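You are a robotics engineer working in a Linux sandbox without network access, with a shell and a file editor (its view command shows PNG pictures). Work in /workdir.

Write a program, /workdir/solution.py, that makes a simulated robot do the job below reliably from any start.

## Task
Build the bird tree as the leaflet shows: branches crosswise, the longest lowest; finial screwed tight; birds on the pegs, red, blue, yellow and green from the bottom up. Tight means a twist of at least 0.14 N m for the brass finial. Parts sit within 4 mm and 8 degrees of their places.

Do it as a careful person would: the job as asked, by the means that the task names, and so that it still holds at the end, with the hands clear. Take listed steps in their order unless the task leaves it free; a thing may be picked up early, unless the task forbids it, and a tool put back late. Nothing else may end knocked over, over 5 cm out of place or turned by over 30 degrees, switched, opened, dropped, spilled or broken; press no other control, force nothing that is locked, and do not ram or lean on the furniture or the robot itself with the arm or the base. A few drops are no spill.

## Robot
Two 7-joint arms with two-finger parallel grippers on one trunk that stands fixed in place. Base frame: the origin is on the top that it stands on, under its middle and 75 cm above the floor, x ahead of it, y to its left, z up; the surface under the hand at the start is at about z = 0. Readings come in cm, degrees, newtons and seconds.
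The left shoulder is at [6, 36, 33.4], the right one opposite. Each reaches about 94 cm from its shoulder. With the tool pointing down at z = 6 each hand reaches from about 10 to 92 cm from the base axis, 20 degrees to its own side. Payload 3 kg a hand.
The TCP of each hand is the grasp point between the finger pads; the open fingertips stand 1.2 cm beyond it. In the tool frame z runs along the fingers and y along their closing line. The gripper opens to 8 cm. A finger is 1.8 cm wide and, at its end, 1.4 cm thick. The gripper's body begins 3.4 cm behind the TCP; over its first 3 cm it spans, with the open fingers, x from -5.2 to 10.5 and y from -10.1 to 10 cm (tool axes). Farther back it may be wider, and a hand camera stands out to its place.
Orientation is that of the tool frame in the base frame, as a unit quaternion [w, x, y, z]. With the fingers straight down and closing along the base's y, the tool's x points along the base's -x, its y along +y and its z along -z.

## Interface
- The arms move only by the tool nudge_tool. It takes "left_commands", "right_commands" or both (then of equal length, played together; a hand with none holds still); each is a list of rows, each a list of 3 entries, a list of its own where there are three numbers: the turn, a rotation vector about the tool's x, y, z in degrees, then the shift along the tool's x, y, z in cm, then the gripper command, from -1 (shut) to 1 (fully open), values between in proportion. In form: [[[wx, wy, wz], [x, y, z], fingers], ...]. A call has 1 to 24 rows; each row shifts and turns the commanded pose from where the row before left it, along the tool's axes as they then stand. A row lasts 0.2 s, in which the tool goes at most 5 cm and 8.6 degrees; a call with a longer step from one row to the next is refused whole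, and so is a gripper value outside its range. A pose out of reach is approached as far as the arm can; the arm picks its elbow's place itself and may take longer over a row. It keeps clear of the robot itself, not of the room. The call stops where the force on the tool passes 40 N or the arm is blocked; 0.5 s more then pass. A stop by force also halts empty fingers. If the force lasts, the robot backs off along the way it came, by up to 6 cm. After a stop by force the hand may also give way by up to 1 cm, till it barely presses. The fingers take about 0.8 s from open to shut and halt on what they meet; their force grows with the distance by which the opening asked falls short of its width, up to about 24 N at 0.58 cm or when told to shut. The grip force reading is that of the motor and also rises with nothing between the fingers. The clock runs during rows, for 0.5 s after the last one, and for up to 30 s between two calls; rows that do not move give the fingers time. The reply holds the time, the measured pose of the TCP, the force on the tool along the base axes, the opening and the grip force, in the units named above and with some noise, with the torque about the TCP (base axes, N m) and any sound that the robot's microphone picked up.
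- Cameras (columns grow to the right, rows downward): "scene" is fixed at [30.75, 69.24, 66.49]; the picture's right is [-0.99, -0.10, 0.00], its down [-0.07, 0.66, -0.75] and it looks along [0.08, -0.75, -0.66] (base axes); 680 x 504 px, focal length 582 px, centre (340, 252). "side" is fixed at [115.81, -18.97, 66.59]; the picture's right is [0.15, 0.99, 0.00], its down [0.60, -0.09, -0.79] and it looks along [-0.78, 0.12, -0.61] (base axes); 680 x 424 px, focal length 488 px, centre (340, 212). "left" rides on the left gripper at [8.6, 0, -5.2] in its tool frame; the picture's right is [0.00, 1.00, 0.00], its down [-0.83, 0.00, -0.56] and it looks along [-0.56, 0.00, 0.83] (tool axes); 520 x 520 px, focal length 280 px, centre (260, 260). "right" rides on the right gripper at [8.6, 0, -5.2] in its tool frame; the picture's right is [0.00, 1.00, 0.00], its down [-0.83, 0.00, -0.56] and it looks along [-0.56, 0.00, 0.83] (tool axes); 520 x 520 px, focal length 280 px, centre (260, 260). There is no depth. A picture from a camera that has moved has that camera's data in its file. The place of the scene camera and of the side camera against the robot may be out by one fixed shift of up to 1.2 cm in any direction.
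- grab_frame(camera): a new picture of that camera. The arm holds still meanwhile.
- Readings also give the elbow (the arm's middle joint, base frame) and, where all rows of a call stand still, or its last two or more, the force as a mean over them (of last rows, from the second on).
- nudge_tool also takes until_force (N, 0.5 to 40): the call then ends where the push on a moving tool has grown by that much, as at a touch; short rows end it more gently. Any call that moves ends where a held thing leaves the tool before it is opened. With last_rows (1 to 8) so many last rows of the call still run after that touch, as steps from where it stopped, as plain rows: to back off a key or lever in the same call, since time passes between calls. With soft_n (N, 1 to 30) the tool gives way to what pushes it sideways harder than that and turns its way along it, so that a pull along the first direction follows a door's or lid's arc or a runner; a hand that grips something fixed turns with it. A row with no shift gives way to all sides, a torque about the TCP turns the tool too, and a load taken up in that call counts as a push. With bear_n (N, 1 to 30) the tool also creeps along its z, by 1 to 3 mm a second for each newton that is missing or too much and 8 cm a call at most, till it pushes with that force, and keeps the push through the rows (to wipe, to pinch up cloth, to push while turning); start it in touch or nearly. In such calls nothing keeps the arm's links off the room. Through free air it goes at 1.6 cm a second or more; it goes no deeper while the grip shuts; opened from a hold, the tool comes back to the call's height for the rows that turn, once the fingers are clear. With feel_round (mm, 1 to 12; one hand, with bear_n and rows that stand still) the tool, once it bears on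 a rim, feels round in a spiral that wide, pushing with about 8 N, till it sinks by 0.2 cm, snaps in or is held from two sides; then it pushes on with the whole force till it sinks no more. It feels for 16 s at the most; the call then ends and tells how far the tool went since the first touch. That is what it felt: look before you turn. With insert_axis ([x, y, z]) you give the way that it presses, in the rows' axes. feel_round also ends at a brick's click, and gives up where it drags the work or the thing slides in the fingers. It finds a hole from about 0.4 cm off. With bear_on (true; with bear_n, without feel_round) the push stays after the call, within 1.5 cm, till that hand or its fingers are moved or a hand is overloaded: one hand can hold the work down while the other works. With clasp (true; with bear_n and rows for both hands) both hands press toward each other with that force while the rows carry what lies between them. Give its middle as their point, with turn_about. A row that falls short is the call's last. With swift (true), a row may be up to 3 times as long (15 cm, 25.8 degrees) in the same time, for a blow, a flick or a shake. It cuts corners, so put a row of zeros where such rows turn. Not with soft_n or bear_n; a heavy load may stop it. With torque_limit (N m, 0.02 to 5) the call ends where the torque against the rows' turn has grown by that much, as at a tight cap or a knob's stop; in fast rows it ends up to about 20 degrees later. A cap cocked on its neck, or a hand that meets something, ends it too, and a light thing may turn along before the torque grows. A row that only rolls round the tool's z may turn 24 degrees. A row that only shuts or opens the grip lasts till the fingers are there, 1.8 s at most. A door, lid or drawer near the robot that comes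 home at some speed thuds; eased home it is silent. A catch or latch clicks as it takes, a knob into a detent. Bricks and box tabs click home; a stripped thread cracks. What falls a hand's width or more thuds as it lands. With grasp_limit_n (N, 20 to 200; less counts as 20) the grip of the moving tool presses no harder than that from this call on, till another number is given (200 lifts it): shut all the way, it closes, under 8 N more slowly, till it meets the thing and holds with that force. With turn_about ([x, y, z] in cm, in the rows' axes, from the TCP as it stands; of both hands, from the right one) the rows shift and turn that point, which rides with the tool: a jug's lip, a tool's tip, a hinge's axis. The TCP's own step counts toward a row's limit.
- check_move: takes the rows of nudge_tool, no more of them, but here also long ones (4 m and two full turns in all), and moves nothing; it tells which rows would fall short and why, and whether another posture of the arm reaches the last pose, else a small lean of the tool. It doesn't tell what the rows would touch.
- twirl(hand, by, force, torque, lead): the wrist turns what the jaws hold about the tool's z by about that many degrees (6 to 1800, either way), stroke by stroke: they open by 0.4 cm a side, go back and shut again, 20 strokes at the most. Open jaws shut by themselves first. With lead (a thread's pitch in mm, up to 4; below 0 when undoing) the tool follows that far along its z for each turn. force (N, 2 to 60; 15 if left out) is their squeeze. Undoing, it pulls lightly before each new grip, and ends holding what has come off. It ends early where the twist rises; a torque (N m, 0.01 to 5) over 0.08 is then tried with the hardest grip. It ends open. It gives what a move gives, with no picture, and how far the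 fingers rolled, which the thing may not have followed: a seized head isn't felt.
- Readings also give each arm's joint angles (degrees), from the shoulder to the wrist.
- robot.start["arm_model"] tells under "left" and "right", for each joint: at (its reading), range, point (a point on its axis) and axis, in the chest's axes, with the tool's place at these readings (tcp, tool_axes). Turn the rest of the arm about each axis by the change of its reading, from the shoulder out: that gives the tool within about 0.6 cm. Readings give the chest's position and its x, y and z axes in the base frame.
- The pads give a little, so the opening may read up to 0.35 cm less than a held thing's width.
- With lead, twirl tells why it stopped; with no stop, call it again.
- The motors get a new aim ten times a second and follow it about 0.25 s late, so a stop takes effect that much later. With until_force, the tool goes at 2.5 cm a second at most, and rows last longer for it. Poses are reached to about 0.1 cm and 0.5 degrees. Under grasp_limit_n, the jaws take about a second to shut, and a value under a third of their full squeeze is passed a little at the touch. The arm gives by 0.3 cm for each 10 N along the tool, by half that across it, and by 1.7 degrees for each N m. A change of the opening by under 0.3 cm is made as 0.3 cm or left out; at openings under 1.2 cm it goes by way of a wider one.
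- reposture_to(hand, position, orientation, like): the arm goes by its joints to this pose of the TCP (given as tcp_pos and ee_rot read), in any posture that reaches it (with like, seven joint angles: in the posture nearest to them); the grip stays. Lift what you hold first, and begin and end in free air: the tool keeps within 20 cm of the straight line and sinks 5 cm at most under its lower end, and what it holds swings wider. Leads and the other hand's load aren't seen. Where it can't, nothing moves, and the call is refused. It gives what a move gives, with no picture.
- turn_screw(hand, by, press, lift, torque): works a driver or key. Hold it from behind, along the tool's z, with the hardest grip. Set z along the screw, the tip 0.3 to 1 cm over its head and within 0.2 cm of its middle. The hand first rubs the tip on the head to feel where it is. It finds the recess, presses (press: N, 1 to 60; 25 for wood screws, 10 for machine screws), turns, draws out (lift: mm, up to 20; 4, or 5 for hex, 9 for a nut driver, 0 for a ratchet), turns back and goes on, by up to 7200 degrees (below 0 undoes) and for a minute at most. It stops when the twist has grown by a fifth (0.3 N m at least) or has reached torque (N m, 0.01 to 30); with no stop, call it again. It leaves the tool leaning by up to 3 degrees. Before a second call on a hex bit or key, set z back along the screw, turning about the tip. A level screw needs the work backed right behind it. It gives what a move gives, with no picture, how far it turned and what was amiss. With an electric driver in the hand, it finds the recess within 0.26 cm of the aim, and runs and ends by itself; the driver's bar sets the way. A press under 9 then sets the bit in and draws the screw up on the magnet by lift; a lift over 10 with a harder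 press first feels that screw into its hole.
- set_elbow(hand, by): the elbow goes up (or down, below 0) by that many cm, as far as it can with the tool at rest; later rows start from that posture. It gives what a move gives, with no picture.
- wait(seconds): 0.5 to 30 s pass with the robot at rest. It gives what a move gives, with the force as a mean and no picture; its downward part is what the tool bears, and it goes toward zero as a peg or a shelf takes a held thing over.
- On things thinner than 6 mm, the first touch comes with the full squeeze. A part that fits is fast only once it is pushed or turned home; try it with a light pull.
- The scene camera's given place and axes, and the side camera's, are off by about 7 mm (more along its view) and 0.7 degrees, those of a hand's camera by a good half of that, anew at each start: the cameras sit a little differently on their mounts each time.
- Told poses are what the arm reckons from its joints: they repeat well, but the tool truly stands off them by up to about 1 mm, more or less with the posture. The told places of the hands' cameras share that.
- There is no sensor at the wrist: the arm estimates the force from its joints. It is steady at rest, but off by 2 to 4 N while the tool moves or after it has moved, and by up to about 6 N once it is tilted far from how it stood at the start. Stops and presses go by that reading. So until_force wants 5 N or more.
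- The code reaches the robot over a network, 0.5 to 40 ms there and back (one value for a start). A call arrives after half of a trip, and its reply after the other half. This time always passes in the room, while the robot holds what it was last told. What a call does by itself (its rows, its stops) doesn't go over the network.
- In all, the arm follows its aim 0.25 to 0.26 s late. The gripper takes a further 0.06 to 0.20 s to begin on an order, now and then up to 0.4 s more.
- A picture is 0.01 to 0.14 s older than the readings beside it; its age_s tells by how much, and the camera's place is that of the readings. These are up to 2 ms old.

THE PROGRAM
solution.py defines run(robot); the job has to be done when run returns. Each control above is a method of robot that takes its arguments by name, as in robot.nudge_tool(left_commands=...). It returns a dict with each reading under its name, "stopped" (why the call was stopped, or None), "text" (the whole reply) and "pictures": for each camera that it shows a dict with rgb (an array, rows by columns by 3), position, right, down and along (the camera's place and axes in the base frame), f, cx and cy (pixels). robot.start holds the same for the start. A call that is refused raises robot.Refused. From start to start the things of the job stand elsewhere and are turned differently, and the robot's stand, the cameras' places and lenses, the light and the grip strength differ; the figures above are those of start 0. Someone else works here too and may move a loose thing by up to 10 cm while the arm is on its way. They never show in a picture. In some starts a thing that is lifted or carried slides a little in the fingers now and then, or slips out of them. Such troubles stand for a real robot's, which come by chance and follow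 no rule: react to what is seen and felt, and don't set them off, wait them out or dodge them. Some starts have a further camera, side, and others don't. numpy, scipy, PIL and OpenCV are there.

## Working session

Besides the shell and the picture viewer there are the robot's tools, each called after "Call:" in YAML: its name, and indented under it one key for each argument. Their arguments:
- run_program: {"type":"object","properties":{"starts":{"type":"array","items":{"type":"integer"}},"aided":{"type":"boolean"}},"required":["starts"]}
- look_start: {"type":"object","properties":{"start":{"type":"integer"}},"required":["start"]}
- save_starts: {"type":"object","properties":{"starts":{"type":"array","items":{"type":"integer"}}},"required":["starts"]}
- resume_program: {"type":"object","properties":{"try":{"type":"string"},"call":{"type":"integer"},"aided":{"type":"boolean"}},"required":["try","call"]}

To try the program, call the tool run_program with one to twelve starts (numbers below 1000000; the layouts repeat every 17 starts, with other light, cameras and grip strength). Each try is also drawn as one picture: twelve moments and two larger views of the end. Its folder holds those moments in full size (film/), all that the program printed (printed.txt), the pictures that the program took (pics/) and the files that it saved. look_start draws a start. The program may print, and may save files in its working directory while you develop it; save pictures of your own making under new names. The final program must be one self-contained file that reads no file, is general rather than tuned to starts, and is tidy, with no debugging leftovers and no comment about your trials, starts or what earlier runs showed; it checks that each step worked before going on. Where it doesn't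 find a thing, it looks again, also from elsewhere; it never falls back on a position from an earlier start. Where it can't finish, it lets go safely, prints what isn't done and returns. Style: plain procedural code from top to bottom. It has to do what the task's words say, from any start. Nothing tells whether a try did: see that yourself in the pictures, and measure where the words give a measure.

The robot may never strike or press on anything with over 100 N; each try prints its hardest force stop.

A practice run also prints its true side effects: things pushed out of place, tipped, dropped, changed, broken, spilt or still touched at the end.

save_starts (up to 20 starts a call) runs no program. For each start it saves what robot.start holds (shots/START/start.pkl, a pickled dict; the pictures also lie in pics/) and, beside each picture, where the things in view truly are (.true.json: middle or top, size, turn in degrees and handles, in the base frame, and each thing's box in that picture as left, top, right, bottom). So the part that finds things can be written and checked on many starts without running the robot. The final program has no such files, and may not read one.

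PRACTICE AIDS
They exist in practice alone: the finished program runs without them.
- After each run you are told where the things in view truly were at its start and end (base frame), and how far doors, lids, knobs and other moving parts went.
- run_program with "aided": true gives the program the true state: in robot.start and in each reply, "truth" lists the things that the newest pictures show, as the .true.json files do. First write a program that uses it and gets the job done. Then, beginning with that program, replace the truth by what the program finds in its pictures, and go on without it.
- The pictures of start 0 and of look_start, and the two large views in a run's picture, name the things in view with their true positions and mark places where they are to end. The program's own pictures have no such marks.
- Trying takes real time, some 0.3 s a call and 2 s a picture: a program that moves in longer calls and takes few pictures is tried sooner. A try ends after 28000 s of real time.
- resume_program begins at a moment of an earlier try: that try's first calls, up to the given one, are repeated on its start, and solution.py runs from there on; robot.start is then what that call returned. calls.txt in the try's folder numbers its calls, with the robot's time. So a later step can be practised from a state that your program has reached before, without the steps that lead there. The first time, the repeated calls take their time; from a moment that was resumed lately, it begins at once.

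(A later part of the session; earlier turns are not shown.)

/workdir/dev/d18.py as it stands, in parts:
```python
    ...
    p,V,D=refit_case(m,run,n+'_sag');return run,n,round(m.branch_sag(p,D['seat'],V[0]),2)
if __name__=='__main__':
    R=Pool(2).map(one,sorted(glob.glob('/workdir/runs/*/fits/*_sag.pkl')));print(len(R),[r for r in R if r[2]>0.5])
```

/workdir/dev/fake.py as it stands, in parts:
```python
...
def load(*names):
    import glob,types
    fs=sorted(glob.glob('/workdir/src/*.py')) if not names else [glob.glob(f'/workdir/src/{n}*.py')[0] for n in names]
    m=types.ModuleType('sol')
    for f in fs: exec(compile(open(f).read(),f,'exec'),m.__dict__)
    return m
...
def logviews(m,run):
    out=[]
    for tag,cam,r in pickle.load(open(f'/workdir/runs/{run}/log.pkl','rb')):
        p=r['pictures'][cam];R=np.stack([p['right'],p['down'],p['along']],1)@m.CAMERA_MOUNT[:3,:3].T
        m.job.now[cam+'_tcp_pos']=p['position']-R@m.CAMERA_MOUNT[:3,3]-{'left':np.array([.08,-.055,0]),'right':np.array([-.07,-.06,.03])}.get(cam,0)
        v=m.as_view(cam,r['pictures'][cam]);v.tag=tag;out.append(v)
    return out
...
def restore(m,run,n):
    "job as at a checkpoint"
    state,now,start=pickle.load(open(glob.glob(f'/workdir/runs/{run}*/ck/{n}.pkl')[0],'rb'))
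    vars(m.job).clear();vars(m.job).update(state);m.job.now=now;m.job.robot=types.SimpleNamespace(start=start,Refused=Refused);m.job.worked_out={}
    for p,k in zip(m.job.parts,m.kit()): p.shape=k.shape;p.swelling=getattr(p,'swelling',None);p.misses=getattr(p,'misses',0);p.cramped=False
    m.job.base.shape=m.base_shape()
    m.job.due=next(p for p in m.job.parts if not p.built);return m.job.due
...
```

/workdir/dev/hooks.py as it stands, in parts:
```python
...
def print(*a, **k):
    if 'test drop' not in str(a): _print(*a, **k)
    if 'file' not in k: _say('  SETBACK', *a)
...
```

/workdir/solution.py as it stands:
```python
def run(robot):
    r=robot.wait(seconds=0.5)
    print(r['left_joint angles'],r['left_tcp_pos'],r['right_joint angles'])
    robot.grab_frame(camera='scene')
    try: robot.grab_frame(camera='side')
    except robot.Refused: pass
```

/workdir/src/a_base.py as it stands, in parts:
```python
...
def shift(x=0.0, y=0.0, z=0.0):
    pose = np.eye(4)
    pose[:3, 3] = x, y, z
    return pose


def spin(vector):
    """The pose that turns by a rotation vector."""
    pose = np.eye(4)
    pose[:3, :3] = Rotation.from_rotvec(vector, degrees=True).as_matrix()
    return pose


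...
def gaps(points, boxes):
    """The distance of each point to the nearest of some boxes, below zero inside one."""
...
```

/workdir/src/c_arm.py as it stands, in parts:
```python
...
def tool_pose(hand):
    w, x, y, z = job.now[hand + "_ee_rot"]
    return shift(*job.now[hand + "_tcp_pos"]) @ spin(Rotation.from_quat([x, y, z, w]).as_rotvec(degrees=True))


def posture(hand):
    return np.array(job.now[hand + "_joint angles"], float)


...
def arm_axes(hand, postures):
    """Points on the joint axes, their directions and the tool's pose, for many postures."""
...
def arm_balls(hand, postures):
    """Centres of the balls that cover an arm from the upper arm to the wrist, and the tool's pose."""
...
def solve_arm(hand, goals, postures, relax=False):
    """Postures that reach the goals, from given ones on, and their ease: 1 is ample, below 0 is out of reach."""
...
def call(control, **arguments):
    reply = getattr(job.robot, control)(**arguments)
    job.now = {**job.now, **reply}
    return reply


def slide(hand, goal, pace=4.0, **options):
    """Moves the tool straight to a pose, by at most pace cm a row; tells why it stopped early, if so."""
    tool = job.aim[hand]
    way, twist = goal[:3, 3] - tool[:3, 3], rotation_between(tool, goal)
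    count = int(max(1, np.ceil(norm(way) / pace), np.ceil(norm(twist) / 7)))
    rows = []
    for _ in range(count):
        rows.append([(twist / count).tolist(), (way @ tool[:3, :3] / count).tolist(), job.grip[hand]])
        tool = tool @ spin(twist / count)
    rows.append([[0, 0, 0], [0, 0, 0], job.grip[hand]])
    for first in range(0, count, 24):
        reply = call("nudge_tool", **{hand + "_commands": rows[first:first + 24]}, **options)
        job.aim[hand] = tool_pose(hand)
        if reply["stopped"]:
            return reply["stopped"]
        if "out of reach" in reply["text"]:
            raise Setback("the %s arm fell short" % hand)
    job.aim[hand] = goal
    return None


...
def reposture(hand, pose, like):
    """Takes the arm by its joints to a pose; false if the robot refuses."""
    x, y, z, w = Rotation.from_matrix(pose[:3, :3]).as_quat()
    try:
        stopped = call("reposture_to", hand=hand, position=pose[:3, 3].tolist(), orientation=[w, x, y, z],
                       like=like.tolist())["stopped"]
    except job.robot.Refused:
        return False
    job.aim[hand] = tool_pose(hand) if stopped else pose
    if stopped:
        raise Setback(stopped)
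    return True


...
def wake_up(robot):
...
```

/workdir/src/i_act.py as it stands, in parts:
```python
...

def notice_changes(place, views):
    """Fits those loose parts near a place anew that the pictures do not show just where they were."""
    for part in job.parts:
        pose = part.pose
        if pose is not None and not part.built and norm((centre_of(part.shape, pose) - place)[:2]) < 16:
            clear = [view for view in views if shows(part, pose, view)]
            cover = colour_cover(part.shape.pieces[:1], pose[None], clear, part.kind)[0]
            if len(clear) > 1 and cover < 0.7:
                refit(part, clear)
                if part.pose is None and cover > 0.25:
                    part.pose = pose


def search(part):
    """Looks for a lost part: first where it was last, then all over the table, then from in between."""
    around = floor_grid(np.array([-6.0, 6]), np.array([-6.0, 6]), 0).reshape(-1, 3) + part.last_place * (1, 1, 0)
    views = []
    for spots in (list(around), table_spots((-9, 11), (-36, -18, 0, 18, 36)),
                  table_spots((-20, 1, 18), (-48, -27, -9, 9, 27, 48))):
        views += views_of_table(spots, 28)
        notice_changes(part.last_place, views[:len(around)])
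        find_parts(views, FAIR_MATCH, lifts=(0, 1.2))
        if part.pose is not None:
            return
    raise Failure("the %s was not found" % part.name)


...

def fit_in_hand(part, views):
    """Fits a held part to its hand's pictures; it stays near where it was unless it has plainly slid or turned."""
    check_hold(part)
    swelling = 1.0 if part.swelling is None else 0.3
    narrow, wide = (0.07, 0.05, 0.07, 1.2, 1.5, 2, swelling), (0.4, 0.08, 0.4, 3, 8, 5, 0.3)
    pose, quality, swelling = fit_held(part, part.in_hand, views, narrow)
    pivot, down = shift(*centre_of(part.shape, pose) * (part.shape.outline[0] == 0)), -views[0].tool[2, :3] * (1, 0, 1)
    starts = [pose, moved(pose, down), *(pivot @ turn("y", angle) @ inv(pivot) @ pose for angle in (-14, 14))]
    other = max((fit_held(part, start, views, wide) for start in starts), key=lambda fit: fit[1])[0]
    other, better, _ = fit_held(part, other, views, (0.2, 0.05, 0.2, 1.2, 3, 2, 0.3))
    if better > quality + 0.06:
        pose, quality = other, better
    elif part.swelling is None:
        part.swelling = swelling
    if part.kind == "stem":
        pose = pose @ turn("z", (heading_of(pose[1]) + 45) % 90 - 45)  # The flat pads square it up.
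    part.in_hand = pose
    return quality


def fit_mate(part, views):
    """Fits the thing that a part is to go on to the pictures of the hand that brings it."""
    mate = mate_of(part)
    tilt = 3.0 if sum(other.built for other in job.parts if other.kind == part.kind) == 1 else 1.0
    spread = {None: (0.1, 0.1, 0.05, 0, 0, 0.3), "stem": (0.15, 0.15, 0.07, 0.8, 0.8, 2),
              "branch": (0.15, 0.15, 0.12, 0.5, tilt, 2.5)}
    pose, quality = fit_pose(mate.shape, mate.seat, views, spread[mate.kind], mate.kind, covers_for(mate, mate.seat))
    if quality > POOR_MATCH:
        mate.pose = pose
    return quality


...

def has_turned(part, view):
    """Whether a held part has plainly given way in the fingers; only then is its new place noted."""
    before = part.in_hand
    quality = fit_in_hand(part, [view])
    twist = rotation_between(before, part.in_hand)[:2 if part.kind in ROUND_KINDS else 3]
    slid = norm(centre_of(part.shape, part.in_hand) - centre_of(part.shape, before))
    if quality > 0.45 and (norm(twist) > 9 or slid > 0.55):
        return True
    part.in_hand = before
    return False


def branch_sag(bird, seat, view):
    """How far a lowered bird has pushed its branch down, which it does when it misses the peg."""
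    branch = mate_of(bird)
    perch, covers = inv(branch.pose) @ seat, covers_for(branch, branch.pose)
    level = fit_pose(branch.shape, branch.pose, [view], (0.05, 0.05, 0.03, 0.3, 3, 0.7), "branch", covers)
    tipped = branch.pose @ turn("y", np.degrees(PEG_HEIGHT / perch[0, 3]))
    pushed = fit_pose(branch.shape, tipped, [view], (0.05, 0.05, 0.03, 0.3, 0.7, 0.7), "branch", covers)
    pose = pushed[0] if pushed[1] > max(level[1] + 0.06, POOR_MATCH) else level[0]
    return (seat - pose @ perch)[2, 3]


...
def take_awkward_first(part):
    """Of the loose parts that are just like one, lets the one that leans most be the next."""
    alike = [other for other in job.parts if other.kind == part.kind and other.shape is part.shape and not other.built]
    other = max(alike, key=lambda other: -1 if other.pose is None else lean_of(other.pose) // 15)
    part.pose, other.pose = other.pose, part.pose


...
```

View /workdir/dev/o.png

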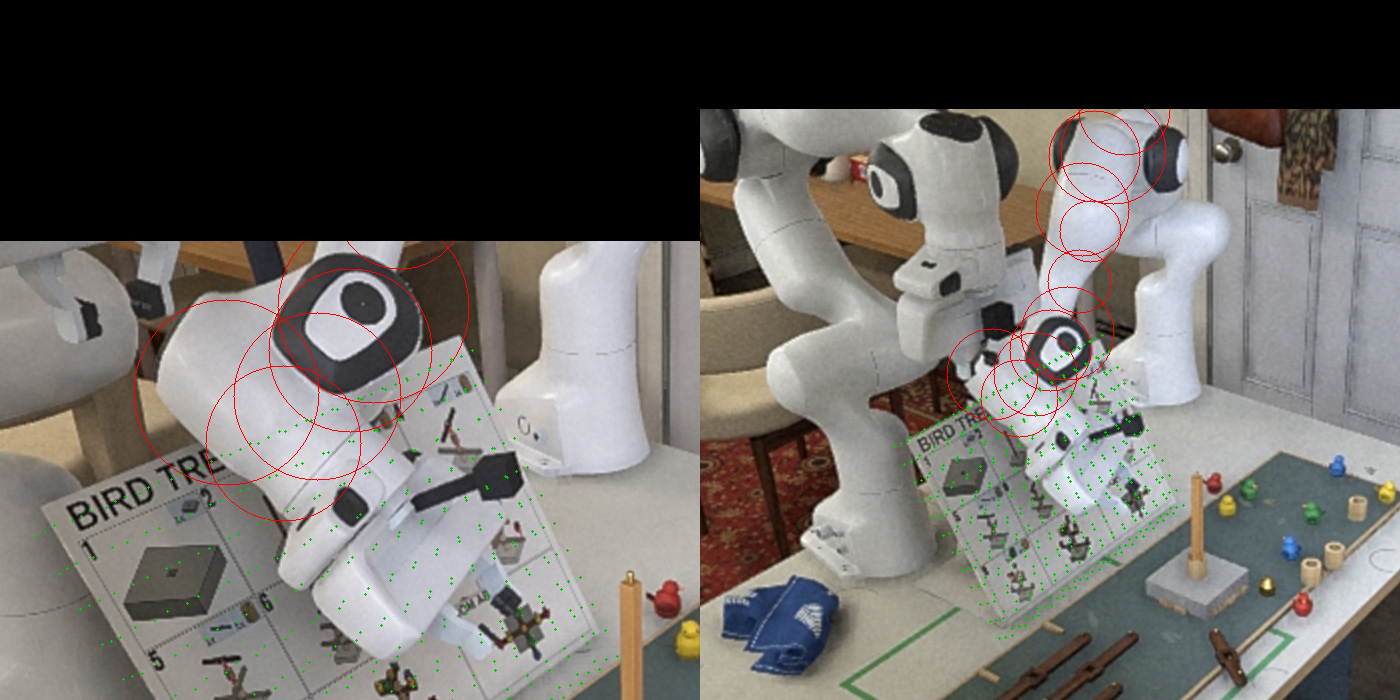

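```bash
cd /workdir/dev; cat > kin.py <<'E'
"kin.py run:ck ...  replays a part's moves with an ideal robot and no pictures, and prints the closest links"
from fake import *
from scipy.spatial.transform import Rotation
np.set_printoptions(precision=1,suppress=True,linewidth=220)
m=load();J=m.job;inv=np.linalg.inv;N=[0];trace=[]
def setpose(h,T,q):
    x,y,z,w=Rotation.from_matrix(T[:3,:3]).as_quat();J.now[h+'_tcp_pos']=T[:3,3].copy();J.now[h+'_ee_rot']=[w,x,y,z];J.now[h+'_joint angles']=q
def fake_call(c,**k):
    N[0]+=1
    if c=='nudge_tool':
        key=[x for x in k if x.endswith('commands')][0];h=key.split('_')[0];T=J.aim[h];q=m.posture(h);Q=[q]
        for r,s,g in k[key]:
            T=T@m.shift(*s)@m.spin(r);q=m.solve_arm(h,T[None],[q])[0][0];Q.append(q)
        J.now[h+'_width']=4*(g+1) if g>-1 else 2.7;setpose(h,T,q);trace.append((N[0],c,h,np.array(Q)))
    if c=='reposture_to':
        h=k['hand'];w,x,y,z=k['orientation'];T=m.shift(*k['position']);T[:3,:3]=Rotation.from_quat([x,y,z,w]).as_matrix()
        trace.append((N[0],c,h,np.linspace(m.posture(h),k['like'],25)));setpose(h,T,k['like'])
    return {'stopped':None,'text':''}
m.call=fake_call
def look(h): N[0]+=1;return types.SimpleNamespace(tool=m.tool_pose(h))
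m.look=look
for f in ('fit_in_hand','fit_mate','refit','notice_changes','find_parts','has_turned','branch_sag'): setattr(m,f,lambda *a,**k:0)
m.is_seated=lambda *a:True
def replay(run,n):
    part=restore(m,run,n);J.failed=[];N[0]=n;trace.clear()
    for p in J.parts:
        if p.hand: part=p
    if not part.hand: m.take_awkward_first(part)
    try: (m.mount if part.hand else m.pick_up)(part)
    except m.Setback as e: print(e)
if __name__=='__main__':
  for run,n in [a.split(':') for a in sys.argv[1:]]:
    replay(run,int(n));print(run)
    for k,c,h,Q in trace:
        C=m.arm_balls(h,Q)[0];P=m.arm_axes(h,Q)[0];up=np.stack([P[:,0]+(P[:,2]-P[:,0])*f for f in (.35,.5,.65,.8)],1)
        g=m.gaps(C,J.leaflet)-m.ARM_RADII;gu=m.gaps(up,J.leaflet);i=np.unravel_index(g.argmin(),g.shape)
        if c=='reposture_to' or gu.min()<9: print(' ',k,c[:5],h,'leaflet %.1f ball %d at %d'%(g.min(),i[1],i[0]),'upper',gu.min(0),'->',Q[-1].round(),m.arm_axes(h,Q[-1:])[2][0,:3,3])
E
grep -h "=== spacer 1" -A12 ../runs/023_start{69,72,74}/log.txt | grep "mount"; OMP_NUM_THREADS=1 python kin.py 023_start76:104 023_start69:391 023_start72:431
```

```text
[104 168s]   mount
[97 160s]   mount
[98 156s]   mount
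023_start76
  105 repos left leaflet 13.9 ball 10 at 0 upper [35.6 36.  37.  38.5] -> [ 45.  18.  -1. 120. -68.  51. -56.] [56.   1.5 21. ]
  106 repos left leaflet 12.6 ball 10 at 24 upper [37.7 38.9 40.6 42.8] -> [ 54.  15.   1. 116. -75.  42. -69.] [ 49.2 -13.8  28. ]
  119 repos left leaflet 2.9 ball 10 at 15 upper [34.7 34.8 35.5 36.8] -> [ 67.  31.   1. 100. -63.  60. -56.] [ 42.6 -21.4  20. ]
  120 repos left leaflet 2.2 ball 10 at 24 upper [32.4 31.5 31.2 31.6] -> [ 69.  44.  -2.  87. -48.  67. -56.] [ 43.  -22.5  13.9]
  122 repos left leaflet 2.2 ball 10 at 0 upper [32.4 31.5 31.2 31.6] -> [ 67.  33.  -3. 104. -52.  61. -52.] [ 43.  -15.5  14.9]
  123 repos left leaflet 2.9 ball 10 at 0 upper [34.5 34.5 35.1 36.3] -> [ 38.   4.   8. 101.   7.  96.  -3.] [39.3 -2.1 40.5]
  124 repos left leaflet 26.0 ball 6 at 24 upper [35.3 35.6 36.5 37.9] -> [14. 47. 14. 92. 56. 65. 48.] [58.8 -6.  10.8]
023_start69
  393 repos right leaflet 2.3 ball 6 at 3 upper [21.4 25.1 28.9 33. ] -> [ 69.  16. -20. 135.  38.  30.   6.] [39.7  3.1 11.8]
  394 repos right leaflet 3.0 ball 8 at 24 upper [21.4 25.  28.8 32.7] -> [ 98.  28. -38. 133. 142.   1.  72.] [37.9 -0.5  9. ]
023_start72
  433 repos right leaflet 18.2 ball 1 at 24 upper [17.1 19.4 22.4 25.9] -> [30. 41.  2. 77.  5. 91.  6.] [58.3 -1.9 18.4]
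  434 repos right leaflet 8.7 ball 1 at 24 upper [16.3 17.7 19.3 21.3] -> [ 64.  57.   0.  67. -25.  86. -35.] [41.8 20.   8.5]
```

```bash
cd /workdir; head -8 runs/016_start34/calls.txt; cat > dev/x_lean.py <<'E'

import pickle
def run(robot):
    start = pickle.load(open('/workdir/shots/0/start.pkl', 'rb'))
    class R:
        Refused = robot.Refused
        def __getattr__(s, n): return getattr(robot, n)
    r = R(); r.start = start; wake_up(r); call('wait', seconds=0.5)
    def go(hand, q):
        q = np.array(q, float)
        try: ok = reposture(hand, arm_axes(hand, q[None])[2][0], q)
        except Setback as e: ok = 'stopped'
        print(hand, q, ok, posture(hand), [l for l in job.now['text'].split('\n') if 'leant' in l])
        return ok is True
    go('left', [67, 20, 1, 100, -63, 60, -56])
    for j2 in (31, 38, 44, 48): go('left', [67, j2, 0, 131 - j2, -55, 64, -56])
    go('left', [70, 44, -6.5, 86, -76, 85, -48])
    for j2 in (50, 53): go('left', [70, j2, -6.5, 83, -76, 85, -46])
    go('left', [67, 20, 1, 100, -63, 60, -56]); go('left', job.rest['left'])
    go('right', [64, 30, 0, 67, -25, 86, -35])
    for j2 in (50, 55, 58, 61): go('right', [64, j2, 0, 62, -25, 86, -35])
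    robot.grab_frame(camera='scene')
E
cat src/[a-c]*.py dev/x_lean.py > solution.py; python - <<'E'
import pickle
s=pickle.load(open('/workdir/shots/0/start.pkl','rb'));print(s.keys());print(s['arm_model'].keys(), s['arm_model']['left'].keys())
E
```

```text
1 2.4 s reposture_to
2 4.1 s reposture_to
3 4.1 s grab_frame
4 4.2 s grab_frame
5 6.8 s reposture_to
6 6.8 s grab_frame
7 8.6 s reposture_to
8 8.7 s grab_frame
dict_keys(['stopped', 'text', 'time', 'left_tcp_pos', 'left_ee_rot', 'left_ft_force', 'left_wrist_torque', 'left_width', 'left_gripper_force', 'left_joint angles', 'left_elbow', 'right_tcp_pos', 'right_ee_rot', 'right_ft_force', 'right_wrist_torque', 'right_width', 'right_gripper_force', 'right_joint angles', 'right_elbow', 'chest position', 'chest axes', 'pictures', 'arm_model'])
dict_keys(['left', 'right']) dict_keys(['at', 'range', 'point', 'axis', 'slides', 'tcp', 'tool_axes'])
```

Call:
resume_program:
  try: "016_start34"
  call: 3

```text
start 34: the program ran to its end; ended at 27 s after 17 calls; force stops 0; side effects: none; picture: runs/026_start34/film.png
truly, at the start (base frame, cm): square tree stem middle [53.5, -29.9, 2.5], turned -32.0 degrees; wooden spacer middle [48.6, 14.7, 1.4], turned -45.0 degrees; perching bird middle [26.1, 0.2, 3.1], turned 110.0 degrees; perching bird middle [22.8, 14.8, 3.1], turned 160.0 degrees; perching bird middle [9.6, 15.9, 3.1], turned 112.0 degrees; wooden spacer middle [33.2, 20.4, 2.8], turned -52.0 degrees; long branch middle [59.3, -20.7, 2.2], turned 135.0 degrees; perching bird middle [24.4, 5.9, 3.1], turned 134.0 degrees; longest branch middle [59.4, -28.3, 2.2], turned 135.0 degrees; wooden spacer middle [18.2, 25.0, 2.8], turned 161.0 degrees; perching bird middle [33.9,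 12.1, 3.1], turned 51.0 degrees; perching bird middle [5.7, 11.4, 1.9], turned -58.0 degrees; perching bird middle [17.0, 9.3, 3.1], turned 124.0 degrees; wooden spacer middle [25.4, 31.3, 2.8], turned 140.0 degrees; shortest branch middle [58.2, 2.7, 1.0], turned 128.0 degrees; perching bird middle [31.8, 6.1, 3.1], turned 74.0 degrees
truly, at the end (base frame, cm): square tree stem middle [53.5, -29.9, 2.5], turned -32.0 degrees; wooden spacer middle [48.6, 14.7, 1.4], turned -45.0 degrees; perching bird middle [26.1, 0.2, 3.1], turned 110.0 degrees; perching bird middle [22.8, 14.8, 3.1], turned 160.0 degrees; perching bird middle [9.6, 15.9, 3.1], turned 112.0 degrees; wooden spacer middle [33.2, 20.4, 2.8], turned -52.0 degrees; long branch middle [59.3, -20.7, 2.2], turned 135.0 degrees; perching bird middle [24.4, 5.9, 3.1], turned 134.0 degrees; longest branch middle [59.4, -28.3, 2.2], turned 135.0 degrees; wooden spacer middle [18.2, 25.0, 2.8], turned 161.0 degrees; perching bird middle [33.9, 12.1, 3.1], turned 51.0 degrees; perching bird middle [5.7, 11.4, 1.9], turned -58.0 degrees; perching bird middle [17.0, 9.3, 3.1], turned 124.0 degrees; wooden spacer middle [25.4, 31.3, 2.8], turned 140.0 degrees; shortest branch middle [58.2, 2.7, 1.0], turned 128.0 degrees; perching bird middle [31.8, 6.1, 3.1], turned 74.0 degrees
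left [ 67.  20.   1. 100. -63.  60. -56.] True [ 65.7  20.    2.5 100.  -63.4  60.4 -56.1] []
left [ 67.  31.   0. 100. -55.  64. -56.] True [ 65.9  31.    1.3 100.1 -55.9  64.2 -55.7] []
left [ 67.  38.   0.  93. -55.  64. -56.] True [ 66.   38.    1.3  92.9 -55.6  64.5 -55.9] []
left [ 67.  44.   0.  87. -55.  64. -56.] True [ 66.1  44.    1.1  86.9 -55.7  64.4 -55.9] []
left [ 67.  48.   0.  83. -55.  64. -56.] True [ 66.3  48.    1.   83.  -55.7  64.4 -55.9] []
left [ 70.   44.   -6.5  86.  -76.   85.  -48. ] True [ 69.9  44.1  -6.3  85.9 -75.9  85.2 -47.8] []
left [ 70.   50.   -6.5  83.  -76.   85.  -46. ] True [ 69.9  50.2  -6.3  82.7 -76.   85.3 -45.8] []
left [ 70.   53.   -6.5  83.  -76.   85.  -46. ] stopped [ 69.8  51.6  -6.2  82.8 -75.9  85.3 -45.9] ['the left wrist leant on something, up to 47 N']
left [ 67.  20.   1. 100. -63.  60. -56.] True [ 66.   20.1   2.2  99.9 -63.4  60.3 -55.9] []
left [-10.32955609 -42.86719578  -0.23737822 141.30247434  -0.15600781
  81.56287867 -10.46492224] True [ -9.8 -42.8  -0.6 141.3  -0.3  81.6 -10.3] []
right [ 64.  30.   0.  67. -25.  86. -35.] False [ -9.9 -42.8  -0.6 141.3  -0.4  81.5 -10.2] []
right [ 64.  50.   0.  62. -25.  86. -35.] False [ -9.9 -42.8  -0.6 141.3  -0.4  81.5 -10.2] []
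right [ 64.  55.   0.  62. -25.  86. -35.] True [ 63.1  55.2   1.5  61.7 -25.9  86.5 -34.7] []
right [ 64.  58.   0.  62. -25.  86. -35.] True [ 63.2  58.3   1.4  61.4 -26.1  86.8 -34.6] []
right [ 64.  61.   0.  62. -25.  86. -35.] True [ 63.2  61.    1.4  61.9 -26.3  86.3 -34.3] []
```

```bash
cd /workdir && ls && wc -l src/*.py && cat mk.sh && cat dev/x_lean.py && cat src/c_arm.py
```

```text
dev
mk.sh
pics
runs
shots
solution.py
src
start0
   107 src/a_base.py
   145 src/b_shapes.py
   334 src/c_arm.py
   111 src/d_see.py
   205 src/e_fit.py
   102 src/f_survey.py
   230 src/g_find.py
   369 src/h_plan.py
   495 src/i_act.py
  2098 total
#!/bin/bash
# mk.sh [run call [experiment.py]]  builds solution.py with practice hooks
cd /workdir
(for f in src/*.py; do cat $f; echo; done; if [ -n "$1" ]; then echo "_RESUME=('$1',$2)"; else echo "_RESUME=None"; fi; cat dev/hooks.py $3) > solution.py
python -c "import ast;ast.parse(open('solution.py').read())" && python -m pyflakes solution.py 2>/dev/null | grep -v "redefinition of unused '_'" | head

import pickle
def run(robot):
    start = pickle.load(open('/workdir/shots/0/start.pkl', 'rb'))
    class R:
        Refused = robot.Refused
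        def __getattr__(s, n): return getattr(robot, n)
    r = R(); r.start = start; wake_up(r); call('wait', seconds=0.5)
    def go(hand, q):
        q = np.array(q, float)
        try: ok = reposture(hand, arm_axes(hand, q[None])[2][0], q)
        except Setback as e: ok = 'stopped'
        print(hand, q, ok, posture(hand), [l for l in job.now['text'].split('\n') if 'leant' in l])
        return ok is True
    go('left', [67, 20, 1, 100, -63, 60, -56])
    for j2 in (31, 38, 44, 48): go('left', [67, j2, 0, 131 - j2, -55, 64, -56])
    go('left', [70, 44, -6.5, 86, -76, 85, -48])
    for j2 in (50, 53): go('left', [70, j2, -6.5, 83, -76, 85, -46])
    go('left', [67, 20, 1, 100, -63, 60, -56]); go('left', job.rest['left'])
    go('right', [64, 30, 0, 67, -25, 86, -35])
    for j2 in (50, 55, 58, 61): go('right', [64, j2, 0, 62, -25, 86, -35])
    robot.grab_frame(camera='scene')
# ---------------------------------------------------------------- the robot's body

CAMERA_MOUNT = shift(8.64, 0, -5.2) @ turn("y", -34.2) @ turn("z", 90)
EASY_POSTURE = np.array([0, 10, 0, 110, 0, 65, -45.0])
POSTURE_WEIGHTS = np.array([0.2, 0.2, 1.0, 0.1, 0.4, 0.2, 0.1])
ARM_RADII = np.array([7.5, 8.5, 7, 7, 4.5, 4.5, 6.5, 6, 6, 5.5, 6.5])


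def tool_pose(hand):
    w, x, y, z = job.now[hand + "_ee_rot"]
    return shift(*job.now[hand + "_tcp_pos"]) @ spin(Rotation.from_quat([x, y, z, w]).as_rotvec(degrees=True))


def posture(hand):
    return np.array(job.now[hand + "_joint angles"], float)


def finger_boxes(opening):
    near = opening / 2
    return [block((-0.9, near, -1.2), (0.9, near + 1.4, 1.2), turn("z", side)) for side in (0, 180)] + \
           [block((-1.05, near + 0.4, -3.6), (1.05, near + 2.7, -1.2), turn("z", side)) for side in (0, 180)]


def hand_boxes(hand):
    """The gripper's body with its camera and the wrist's last link, in the tool frame."""
    return [block((-2.0, -10.2, -11.5), (2.0, 10.2, -3.4)),
            block((-5.2, -1.7, -8.2), (-2.0, 1.7, -4.4)),
            block((-1.4, -1.4, -2.8), (1.4, 1.4, 0.1), CAMERA_MOUNT),
            block((0, -0.6, -0.6), (6.5, 0.6, 0.6), shift(2, 0, -9.7) @ turn("y", -26)),
            block((-3.2, -3.5, -10.5), (3.2, 3.5, -8.5)),
            block((-4.4, -4.4, -16), (4.4, 10, -10.4), turn("z", 0 if hand == "left" else 180))]


def finger_points(opening):
    return np.vstack([skin(box, 0.4) for box in finger_boxes(opening)])


def body_points(hand):
    return np.vstack([skin(box, 1.0 if k == 5 else 0.65) for k, box in enumerate(hand_boxes(hand))])


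def arm_axes(hand, postures):
    """Points on the joint axes, their directions and the tool's pose, for many postures."""
    model = job.robot.start["arm_model"][hand]
    frame = np.tile(job.chest, (len(postures), 1, 1))
    points, axes = [], []
    for point, axis, change in zip(np.array(model["point"]), np.array(model["axis"]), (postures - model["at"]).T):
        points.append(frame[:, :3, :3] @ point + frame[:, :3, 3])
        axes.append(frame[:, :3, :3] @ axis)
        step = np.tile(np.eye(4), (len(postures), 1, 1))
        step[:, :3, :3] = Rotation.from_rotvec(np.outer(change, axis), degrees=True).as_matrix()
        step[:, :3, 3] = point - step[:, :3, :3] @ point
        frame = frame @ step
    tool = shift(*model["tcp"])
    tool[:3, :3] = np.transpose(model["tool_axes"])
    return np.stack(points, 1), np.stack(axes, 1), frame @ tool


def arm_balls(hand, postures):
    """Centres of the balls that cover an arm from the upper arm to the wrist, and the tool's pose."""
    points, axes, tool = arm_axes(hand, postures)
    upper, elbow, wrist = points[:, 2], points[:, 3], points[:, 4]
    back = axes[:, 4] * np.sign(((elbow - wrist) * axes[:, 4]).sum(1, keepdims=True))
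    strut, behind = wrist + 7.5 * axes[:, 5], tool[:, :3, 3] - 19.5 * tool[:, :3, 2]
    centres = [upper, elbow, wrist + 32 * back, wrist + 23 * back, strut + 16 * back, strut + 8 * back,
               strut, wrist, (wrist + behind) / 2, behind, behind - 5 * tool[:, :3, 2]]
    return np.stack(centres, 1), tool


def solve_arm(hand, goals, postures, relax=False):
    """Postures that reach the goals, from given ones on, and their ease: 1 is ample, below 0 is out of reach."""
    low, high = np.transpose(job.robot.start["arm_model"][hand]["range"])
    postures = np.array(postures, float)
    rounds = 45 if relax else 14
    for count in range(rounds):
        points, axes, tool = arm_axes(hand, postures)
        twist = np.radians(np.einsum("nij,nj->ni", tool[:, :3, :3], rotation_between(tool, goals)))
        error = np.hstack([(goals[:, :3, 3] - tool[:, :3, 3]) / 30, twist])
        jacobian = np.concatenate([np.cross(axes, tool[:, None, :3, 3] - points) / 30, axes], 2)
        undo = jacobian @ inv(np.swapaxes(jacobian, 1, 2) @ jacobian + 0.003 * np.eye(6))
        step = np.degrees(np.einsum("nij,nj->ni", undo, error))
        if relax and count < rounds - 10:
            pull = 0.3 * POSTURE_WEIGHTS * (EASY_POSTURE - postures)
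            pull += np.maximum(low + 28 - postures, 0) - np.maximum(postures - high + 28, 0)
            step += pull - np.einsum("nij,nkj,nk->ni", undo, jacobian, pull)
        postures += step * np.minimum(1, 25 / (np.abs(step).max(1, keepdims=True) + 1e-9))
        if relax:
            postures[:, 6] = (postures[:, 6] - EASY_POSTURE[6] + 180) % 360 - 180 + EASY_POSTURE[6]
        postures[:, :6] = np.clip(postures[:, :6], low[:6], high[:6])
    agility = np.linalg.svd(jacobian, compute_uv=False)[:, -1]
    leeway = np.minimum(postures - low, high - postures).min(1)
    return postures, np.where(norm(error, axis=1) < 0.004, np.minimum((agility - 0.08) / 0.08, (leeway - 2) / 10), -1)


def best_postures(hand, goals, least_ease=0.5, steps=()):
    """For each goal an easy, free posture near the present one, and its cost (infinite if there is none).

    From that posture the tool can also make some steps along its own axes.
    """
    now = posture(hand)
    seeds = np.array([now, EASY_POSTURE, EASY_POSTURE + (0, 0, 0, 0, 80, 0, 0), EASY_POSTURE - (0, 0, 0, 0, 80, 0, 0)])
    repeated = np.repeat(goals, len(seeds), 0)
    postures, ease = solve_arm(hand, repeated, np.tile(seeds, (len(goals), 1)), relax=True)
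    good = (ease > least_ease) & (arm_gap(hand, postures) > 1 + 2 * least_ease)
    for step in steps:
        if good.any():
            stepped, stepped_ease = solve_arm(hand, repeated[good] @ shift(*step), postures[good])
            ease[good] = np.minimum(ease[good], stepped_ease)
            good[good] = (stepped_ease > least_ease) & (arm_gap(hand, stepped) > 1 + least_ease)
    cost = np.sqrt(((postures - EASY_POSTURE) ** 2) @ POSTURE_WEIGHTS) / 60 + np.abs(postures - now).max(1) / 200
    cost = np.where(good, cost + 3 * np.maximum(1 - ease, 0), np.inf).reshape(len(goals), -1)
    return postures.reshape(len(goals), -1, 7)[np.arange(len(goals)), cost.argmin(1)], cost.min(1)


def can_slide_to(hand, tools):
    """Whether an arm gets to each of some poses near by without taking up another posture."""
    return solve_arm(hand, tools, np.tile(posture(hand), (len(tools), 1)))[1] > 0.1


# ---------------------------------------------------------------- what is in the way

def obstacles(hand, without=None):
    """All that a hand must keep clear of: first the ground, then the robot, the leaflet and the parts.

    A hand that waits for its turn will find the other arm at rest.
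    """
    other = HANDS[hand == "left"]
    centres, tool = arm_balls(other, (posture(other) if hand == job.moving else job.rest[other])[None])
    boxes = job.ground + job.fixed + job.unseen + job.leaflet
    boxes += [ball(centre, radius + 1) for centre, radius in zip(centres[0], ARM_RADII)]
    boxes += [(tool[0] @ frame, half, 1.0) for frame, half, _ in hand_boxes(other) + finger_boxes(8)]
    for part in job.parts:
        if part.pose is not None and part.hand is None and part is not without:
            boxes += part_boxes(part, part.pose)
    return boxes


def clustered(points):
    """Points in equally long groups that each lie close together, with the groups' centres and radii."""
    cell = np.unique(np.floor(points / 3.5), axis=0, return_inverse=True)[1].ravel()
    groups = [points[cell == k] for k in range(cell.max() + 1)]
    groups = np.array([np.resize(group[first:first + 24], (24, 3))
                       for group in groups for first in range(0, len(group), 24)])
    centres = (groups.min(1) + groups.max(1)) / 2
    return groups, centres, norm(groups - centres[:, None], axis=2).max(1)


def least_gap(poses, cloud, boxes):
    """For each pose, the least distance from a clustered cloud that rides on it to some boxes, 3 at most."""
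    groups, centres, radii = cloud
    least, placed, middle = np.full(len(poses), 3.0), apply(poses, centres), centres.mean(0)
    reach, middles = (norm(centres - middle, axis=1) + radii).max(), apply(poses, middle[None])[:, 0]
    for box in boxes:
        near = np.flatnonzero((gaps(middles, [box]) - reach < least) & (least > -0.3))
        if len(near):
            gap = gaps(placed[near], [box])
            least[near] = np.minimum(least[near], (gap + radii).min(1))
            pose, group = np.nonzero((gap - radii < least[near, None]) & (least[near, None] > -0.3))
            np.minimum.at(least, near[pose], gaps(apply(poses[near[pose]], groups[group]), [box]).min(1))
    return least


def arm_gap(hand, postures):
    return (gaps(arm_balls(hand, postures)[0], obstacles(hand)) - ARM_RADII).min(1)


def carried_cloud(hand):
    """The hand as it is, with what it holds, as points in the tool frame."""
    points = [job.body[hand][0].reshape(-1, 3), finger_points(job.now[hand + "_width"])]
    for part in job.parts:
        if part.hand == hand:
            points += [skin(box, 0.8) for box in part_boxes(part, part.in_hand)]
    return clustered(np.unique(np.vstack(points), axis=0))


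def room_around(hand, tools):
    """The room that a hand, its load and its arm have at some poses near by; below zero out of reach."""
    postures, ease = solve_arm(hand, tools, np.tile(posture(hand), (len(tools), 1)))
    room = np.minimum(least_gap(tools, carried_cloud(hand), obstacles(hand)), arm_gap(hand, postures))
    return np.where(ease > -0.5, room, -1)


# ---------------------------------------------------------------- moving

def call(control, **arguments):
    reply = getattr(job.robot, control)(**arguments)
    job.now = {**job.now, **reply}
    return reply


def slide(hand, goal, pace=4.0, **options):
    """Moves the tool straight to a pose, by at most pace cm a row; tells why it stopped early, if so."""
    tool = job.aim[hand]
    way, twist = goal[:3, 3] - tool[:3, 3], rotation_between(tool, goal)
    count = int(max(1, np.ceil(norm(way) / pace), np.ceil(norm(twist) / 7)))
    rows = []
    for _ in range(count):
        rows.append([(twist / count).tolist(), (way @ tool[:3, :3] / count).tolist(), job.grip[hand]])
        tool = tool @ spin(twist / count)
    rows.append([[0, 0, 0], [0, 0, 0], job.grip[hand]])
    for first in range(0, count, 24):
        reply = call("nudge_tool", **{hand + "_commands": rows[first:first + 24]}, **options)
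        job.aim[hand] = tool_pose(hand)
        if reply["stopped"]:
            return reply["stopped"]
        if "out of reach" in reply["text"]:
            raise Setback("the %s arm fell short" % hand)
    job.aim[hand] = goal
    return None


def set_opening(hand, opening):
    job.grip[hand] = float(np.clip(opening / 4 - 1, -1, 1))
    call("nudge_tool", **{hand + "_commands": [[[0, 0, 0], [0, 0, 0], job.grip[hand]]]})
    return job.now[hand + "_width"]


def leg_is_free(hand, start, end, cloud, boxes, margin):
    """Whether the straight way between two postures keeps a margin; it may begin and end closer to things."""
    tools = arm_axes(hand, np.linspace(start, end, 9))[2]
    length = norm(np.diff(apply(tools, cloud[1]), axis=0), axis=2).max(1).sum()
    count = int(length / 1.5) + 3
    centres, tools = arm_balls(hand, np.linspace(start, end, count))
    line = np.linspace(tools[0, :3, 3], tools[-1, :3, 3], count)
    if norm(tools[:, :3, 3] - line, axis=1).max() > 17 or tools[:, 2, 3].min() < line[:, 2].min() - 3.5:
        return False
    gap = np.minimum(least_gap(tools, cloud, boxes), (gaps(centres, boxes) - ARM_RADII).min(1))
    gone = np.linspace(0, length, count)
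    wanted = np.minimum(gap[0] - 0.15 + 0.12 * gone, gap[-1] - 0.15 + 0.12 * gone[::-1])
    return (gap >= np.minimum(wanted, margin)).all()


def detours(hand, start):
    """A posture and others above, behind and beside it, through which a way may lead."""
    tool = arm_axes(hand, start[None])[2][0]
    home = job.chest[:3, 3] + job.robot.start["arm_model"][hand]["point"][0] - tool[:3, 3]
    home *= (1, 1, 0) / norm(home[:2])
    offsets = [(0, 0, rise) - back * tool[:3, 2] + inward * home
               for rise, back, inward in [(5, 0, 0), (0, 7, 0), (11, 0, 0), (8, 8, 0), (18, 0, 0), (18, 0, 10),
                                          (26, 0, 5), (34, 0, 12), (22, 0, -10)]]
    offsets += [(job.site @ turn("z", angle))[:3, 0] * 7 + (0, 0, 1) for angle in range(0, 360, 45)]
    postures, ease = solve_arm(hand, np.array([moved(tool, offset) for offset in offsets]), [start] * len(offsets))
    return np.vstack([start, postures[ease > 0.2]])


def find_way(hand, start, end, margin):
    """The shortest free chain of postures between two, or None."""
    cloud, boxes = carried_cloud(hand), obstacles(hand)
    stops = np.vstack([job.rest[hand], *(detours(hand, around) for around in (start, end, (start + end) / 2))])
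    roomy = np.minimum(least_gap(arm_axes(hand, stops)[2], cloud, boxes), arm_gap(hand, stops)) > 1
    stops = np.vstack([start, end, stops[roomy]])
    lengths, free = np.abs(stops[:, None] - stops).max(2) + 10, np.eye(len(stops), dtype=bool)
    while True:
        onward = dijkstra(lengths, indices=1, return_predecessors=True)[1]
        if onward[0] < 0:
            return None
        chain = [0]
        while chain[-1] != 1:
            chain.append(onward[chain[-1]])
        for a, b in zip(chain, chain[1:]):
            free[a, b] = free[a, b] or leg_is_free(hand, stops[a], stops[b], cloud, boxes, margin)
            if not free[a, b]:
                lengths[a, b] = lengths[b, a] = np.inf
                break
        else:
            return stops[chain[1:]]


def reposture(hand, pose, like):
    """Takes the arm by its joints to a pose; false if the robot refuses."""
    x, y, z, w = Rotation.from_matrix(pose[:3, :3]).as_quat()
    try:
        stopped = call("reposture_to", hand=hand, position=pose[:3, 3].tolist(), orientation=[w, x, y, z],
                       like=like.tolist())["stopped"]
    except job.robot.Refused:
        return False
    job.aim[hand] = tool_pose(hand) if stopped else pose
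    if stopped:
        raise Setback(stopped)
    return True


def travel(hand, goal, end):
    """Takes the arm through free air to a pose, which it reaches in a given posture; a refused leg is halved."""
    job.moving = hand
    for margin in (1.8, 0.9):
        way = find_way(hand, posture(hand), end, margin)
        if way is not None:
            break
    else:
        raise Setback("no free way for the %s arm" % hand)
    for stop, pose in zip(way, [*arm_axes(hand, way)[2][:-1], goal]):
        if not reposture(hand, pose, stop):
            halfway = (posture(hand) + stop) / 2
            if not (reposture(hand, arm_axes(hand, halfway[None])[2][0], halfway) and reposture(hand, pose, stop)):
                raise Setback("the %s arm refused a move" % hand)


def go_to(hand, pose, steps):
    """Takes the tool to the first of some steps off a pose, in a posture from which it can slide to all of them."""
    park(HANDS[hand == "left"])
    job.tried, goal = (hand, pose), pose @ shift(*steps[0])
    end, cost = best_postures(hand, pose[None], 0, steps)
    if np.isinf(cost[0]):
        raise Setback("it is out of the %s arm's reach" % hand)
    travel(hand, goal, solve_arm(hand, goal[None], end)[0][0])


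def rest_pose(hand):
    return shift(38, 42 if hand == "left" else -42, 44) @ pointing(0)


def park(hand):
    if np.abs(posture(hand) - job.rest[hand]).max() > 8:
        travel(hand, rest_pose(hand), job.rest[hand])


def wake_up(robot):
    vars(job).clear()
    job.robot, job.now = robot, dict(robot.start)
    job.chest = shift(*robot.start["chest position"])
    job.chest[:3, :3] = np.transpose(robot.start["chest axes"])
    job.aim = {hand: tool_pose(hand) for hand in HANDS}
    job.grip = {hand: job.now[hand + "_width"] / 4 - 1 for hand in HANDS}
    job.lens, job.cast = {hand: np.eye(4) for hand in HANDS}, {}
    job.body = {hand: clustered(body_points(hand)) for hand in HANDS}
    job.rest = {hand: solve_arm(hand, rest_pose(hand)[None], [EASY_POSTURE], relax=True)[0][0] for hand in HANDS}
    job.ground = [block((-200, -200, -50), (200, 200, 0))]
    job.fixed = [block((-4, -4, -5), (4, 4, 120), rounding=3), block((-8, -8, -5), (8, 8, 12), rounding=5)]
    for side in (-36, 36):
        job.fixed += [block((-10, side - 9, -9), (14, side + 9, 30), rounding=8), ball((6, side, 33), 12)]
    job.parts, job.leaflet, job.unseen, job.failed, job.moving, job.tried = [], [], [], [], None, None
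```

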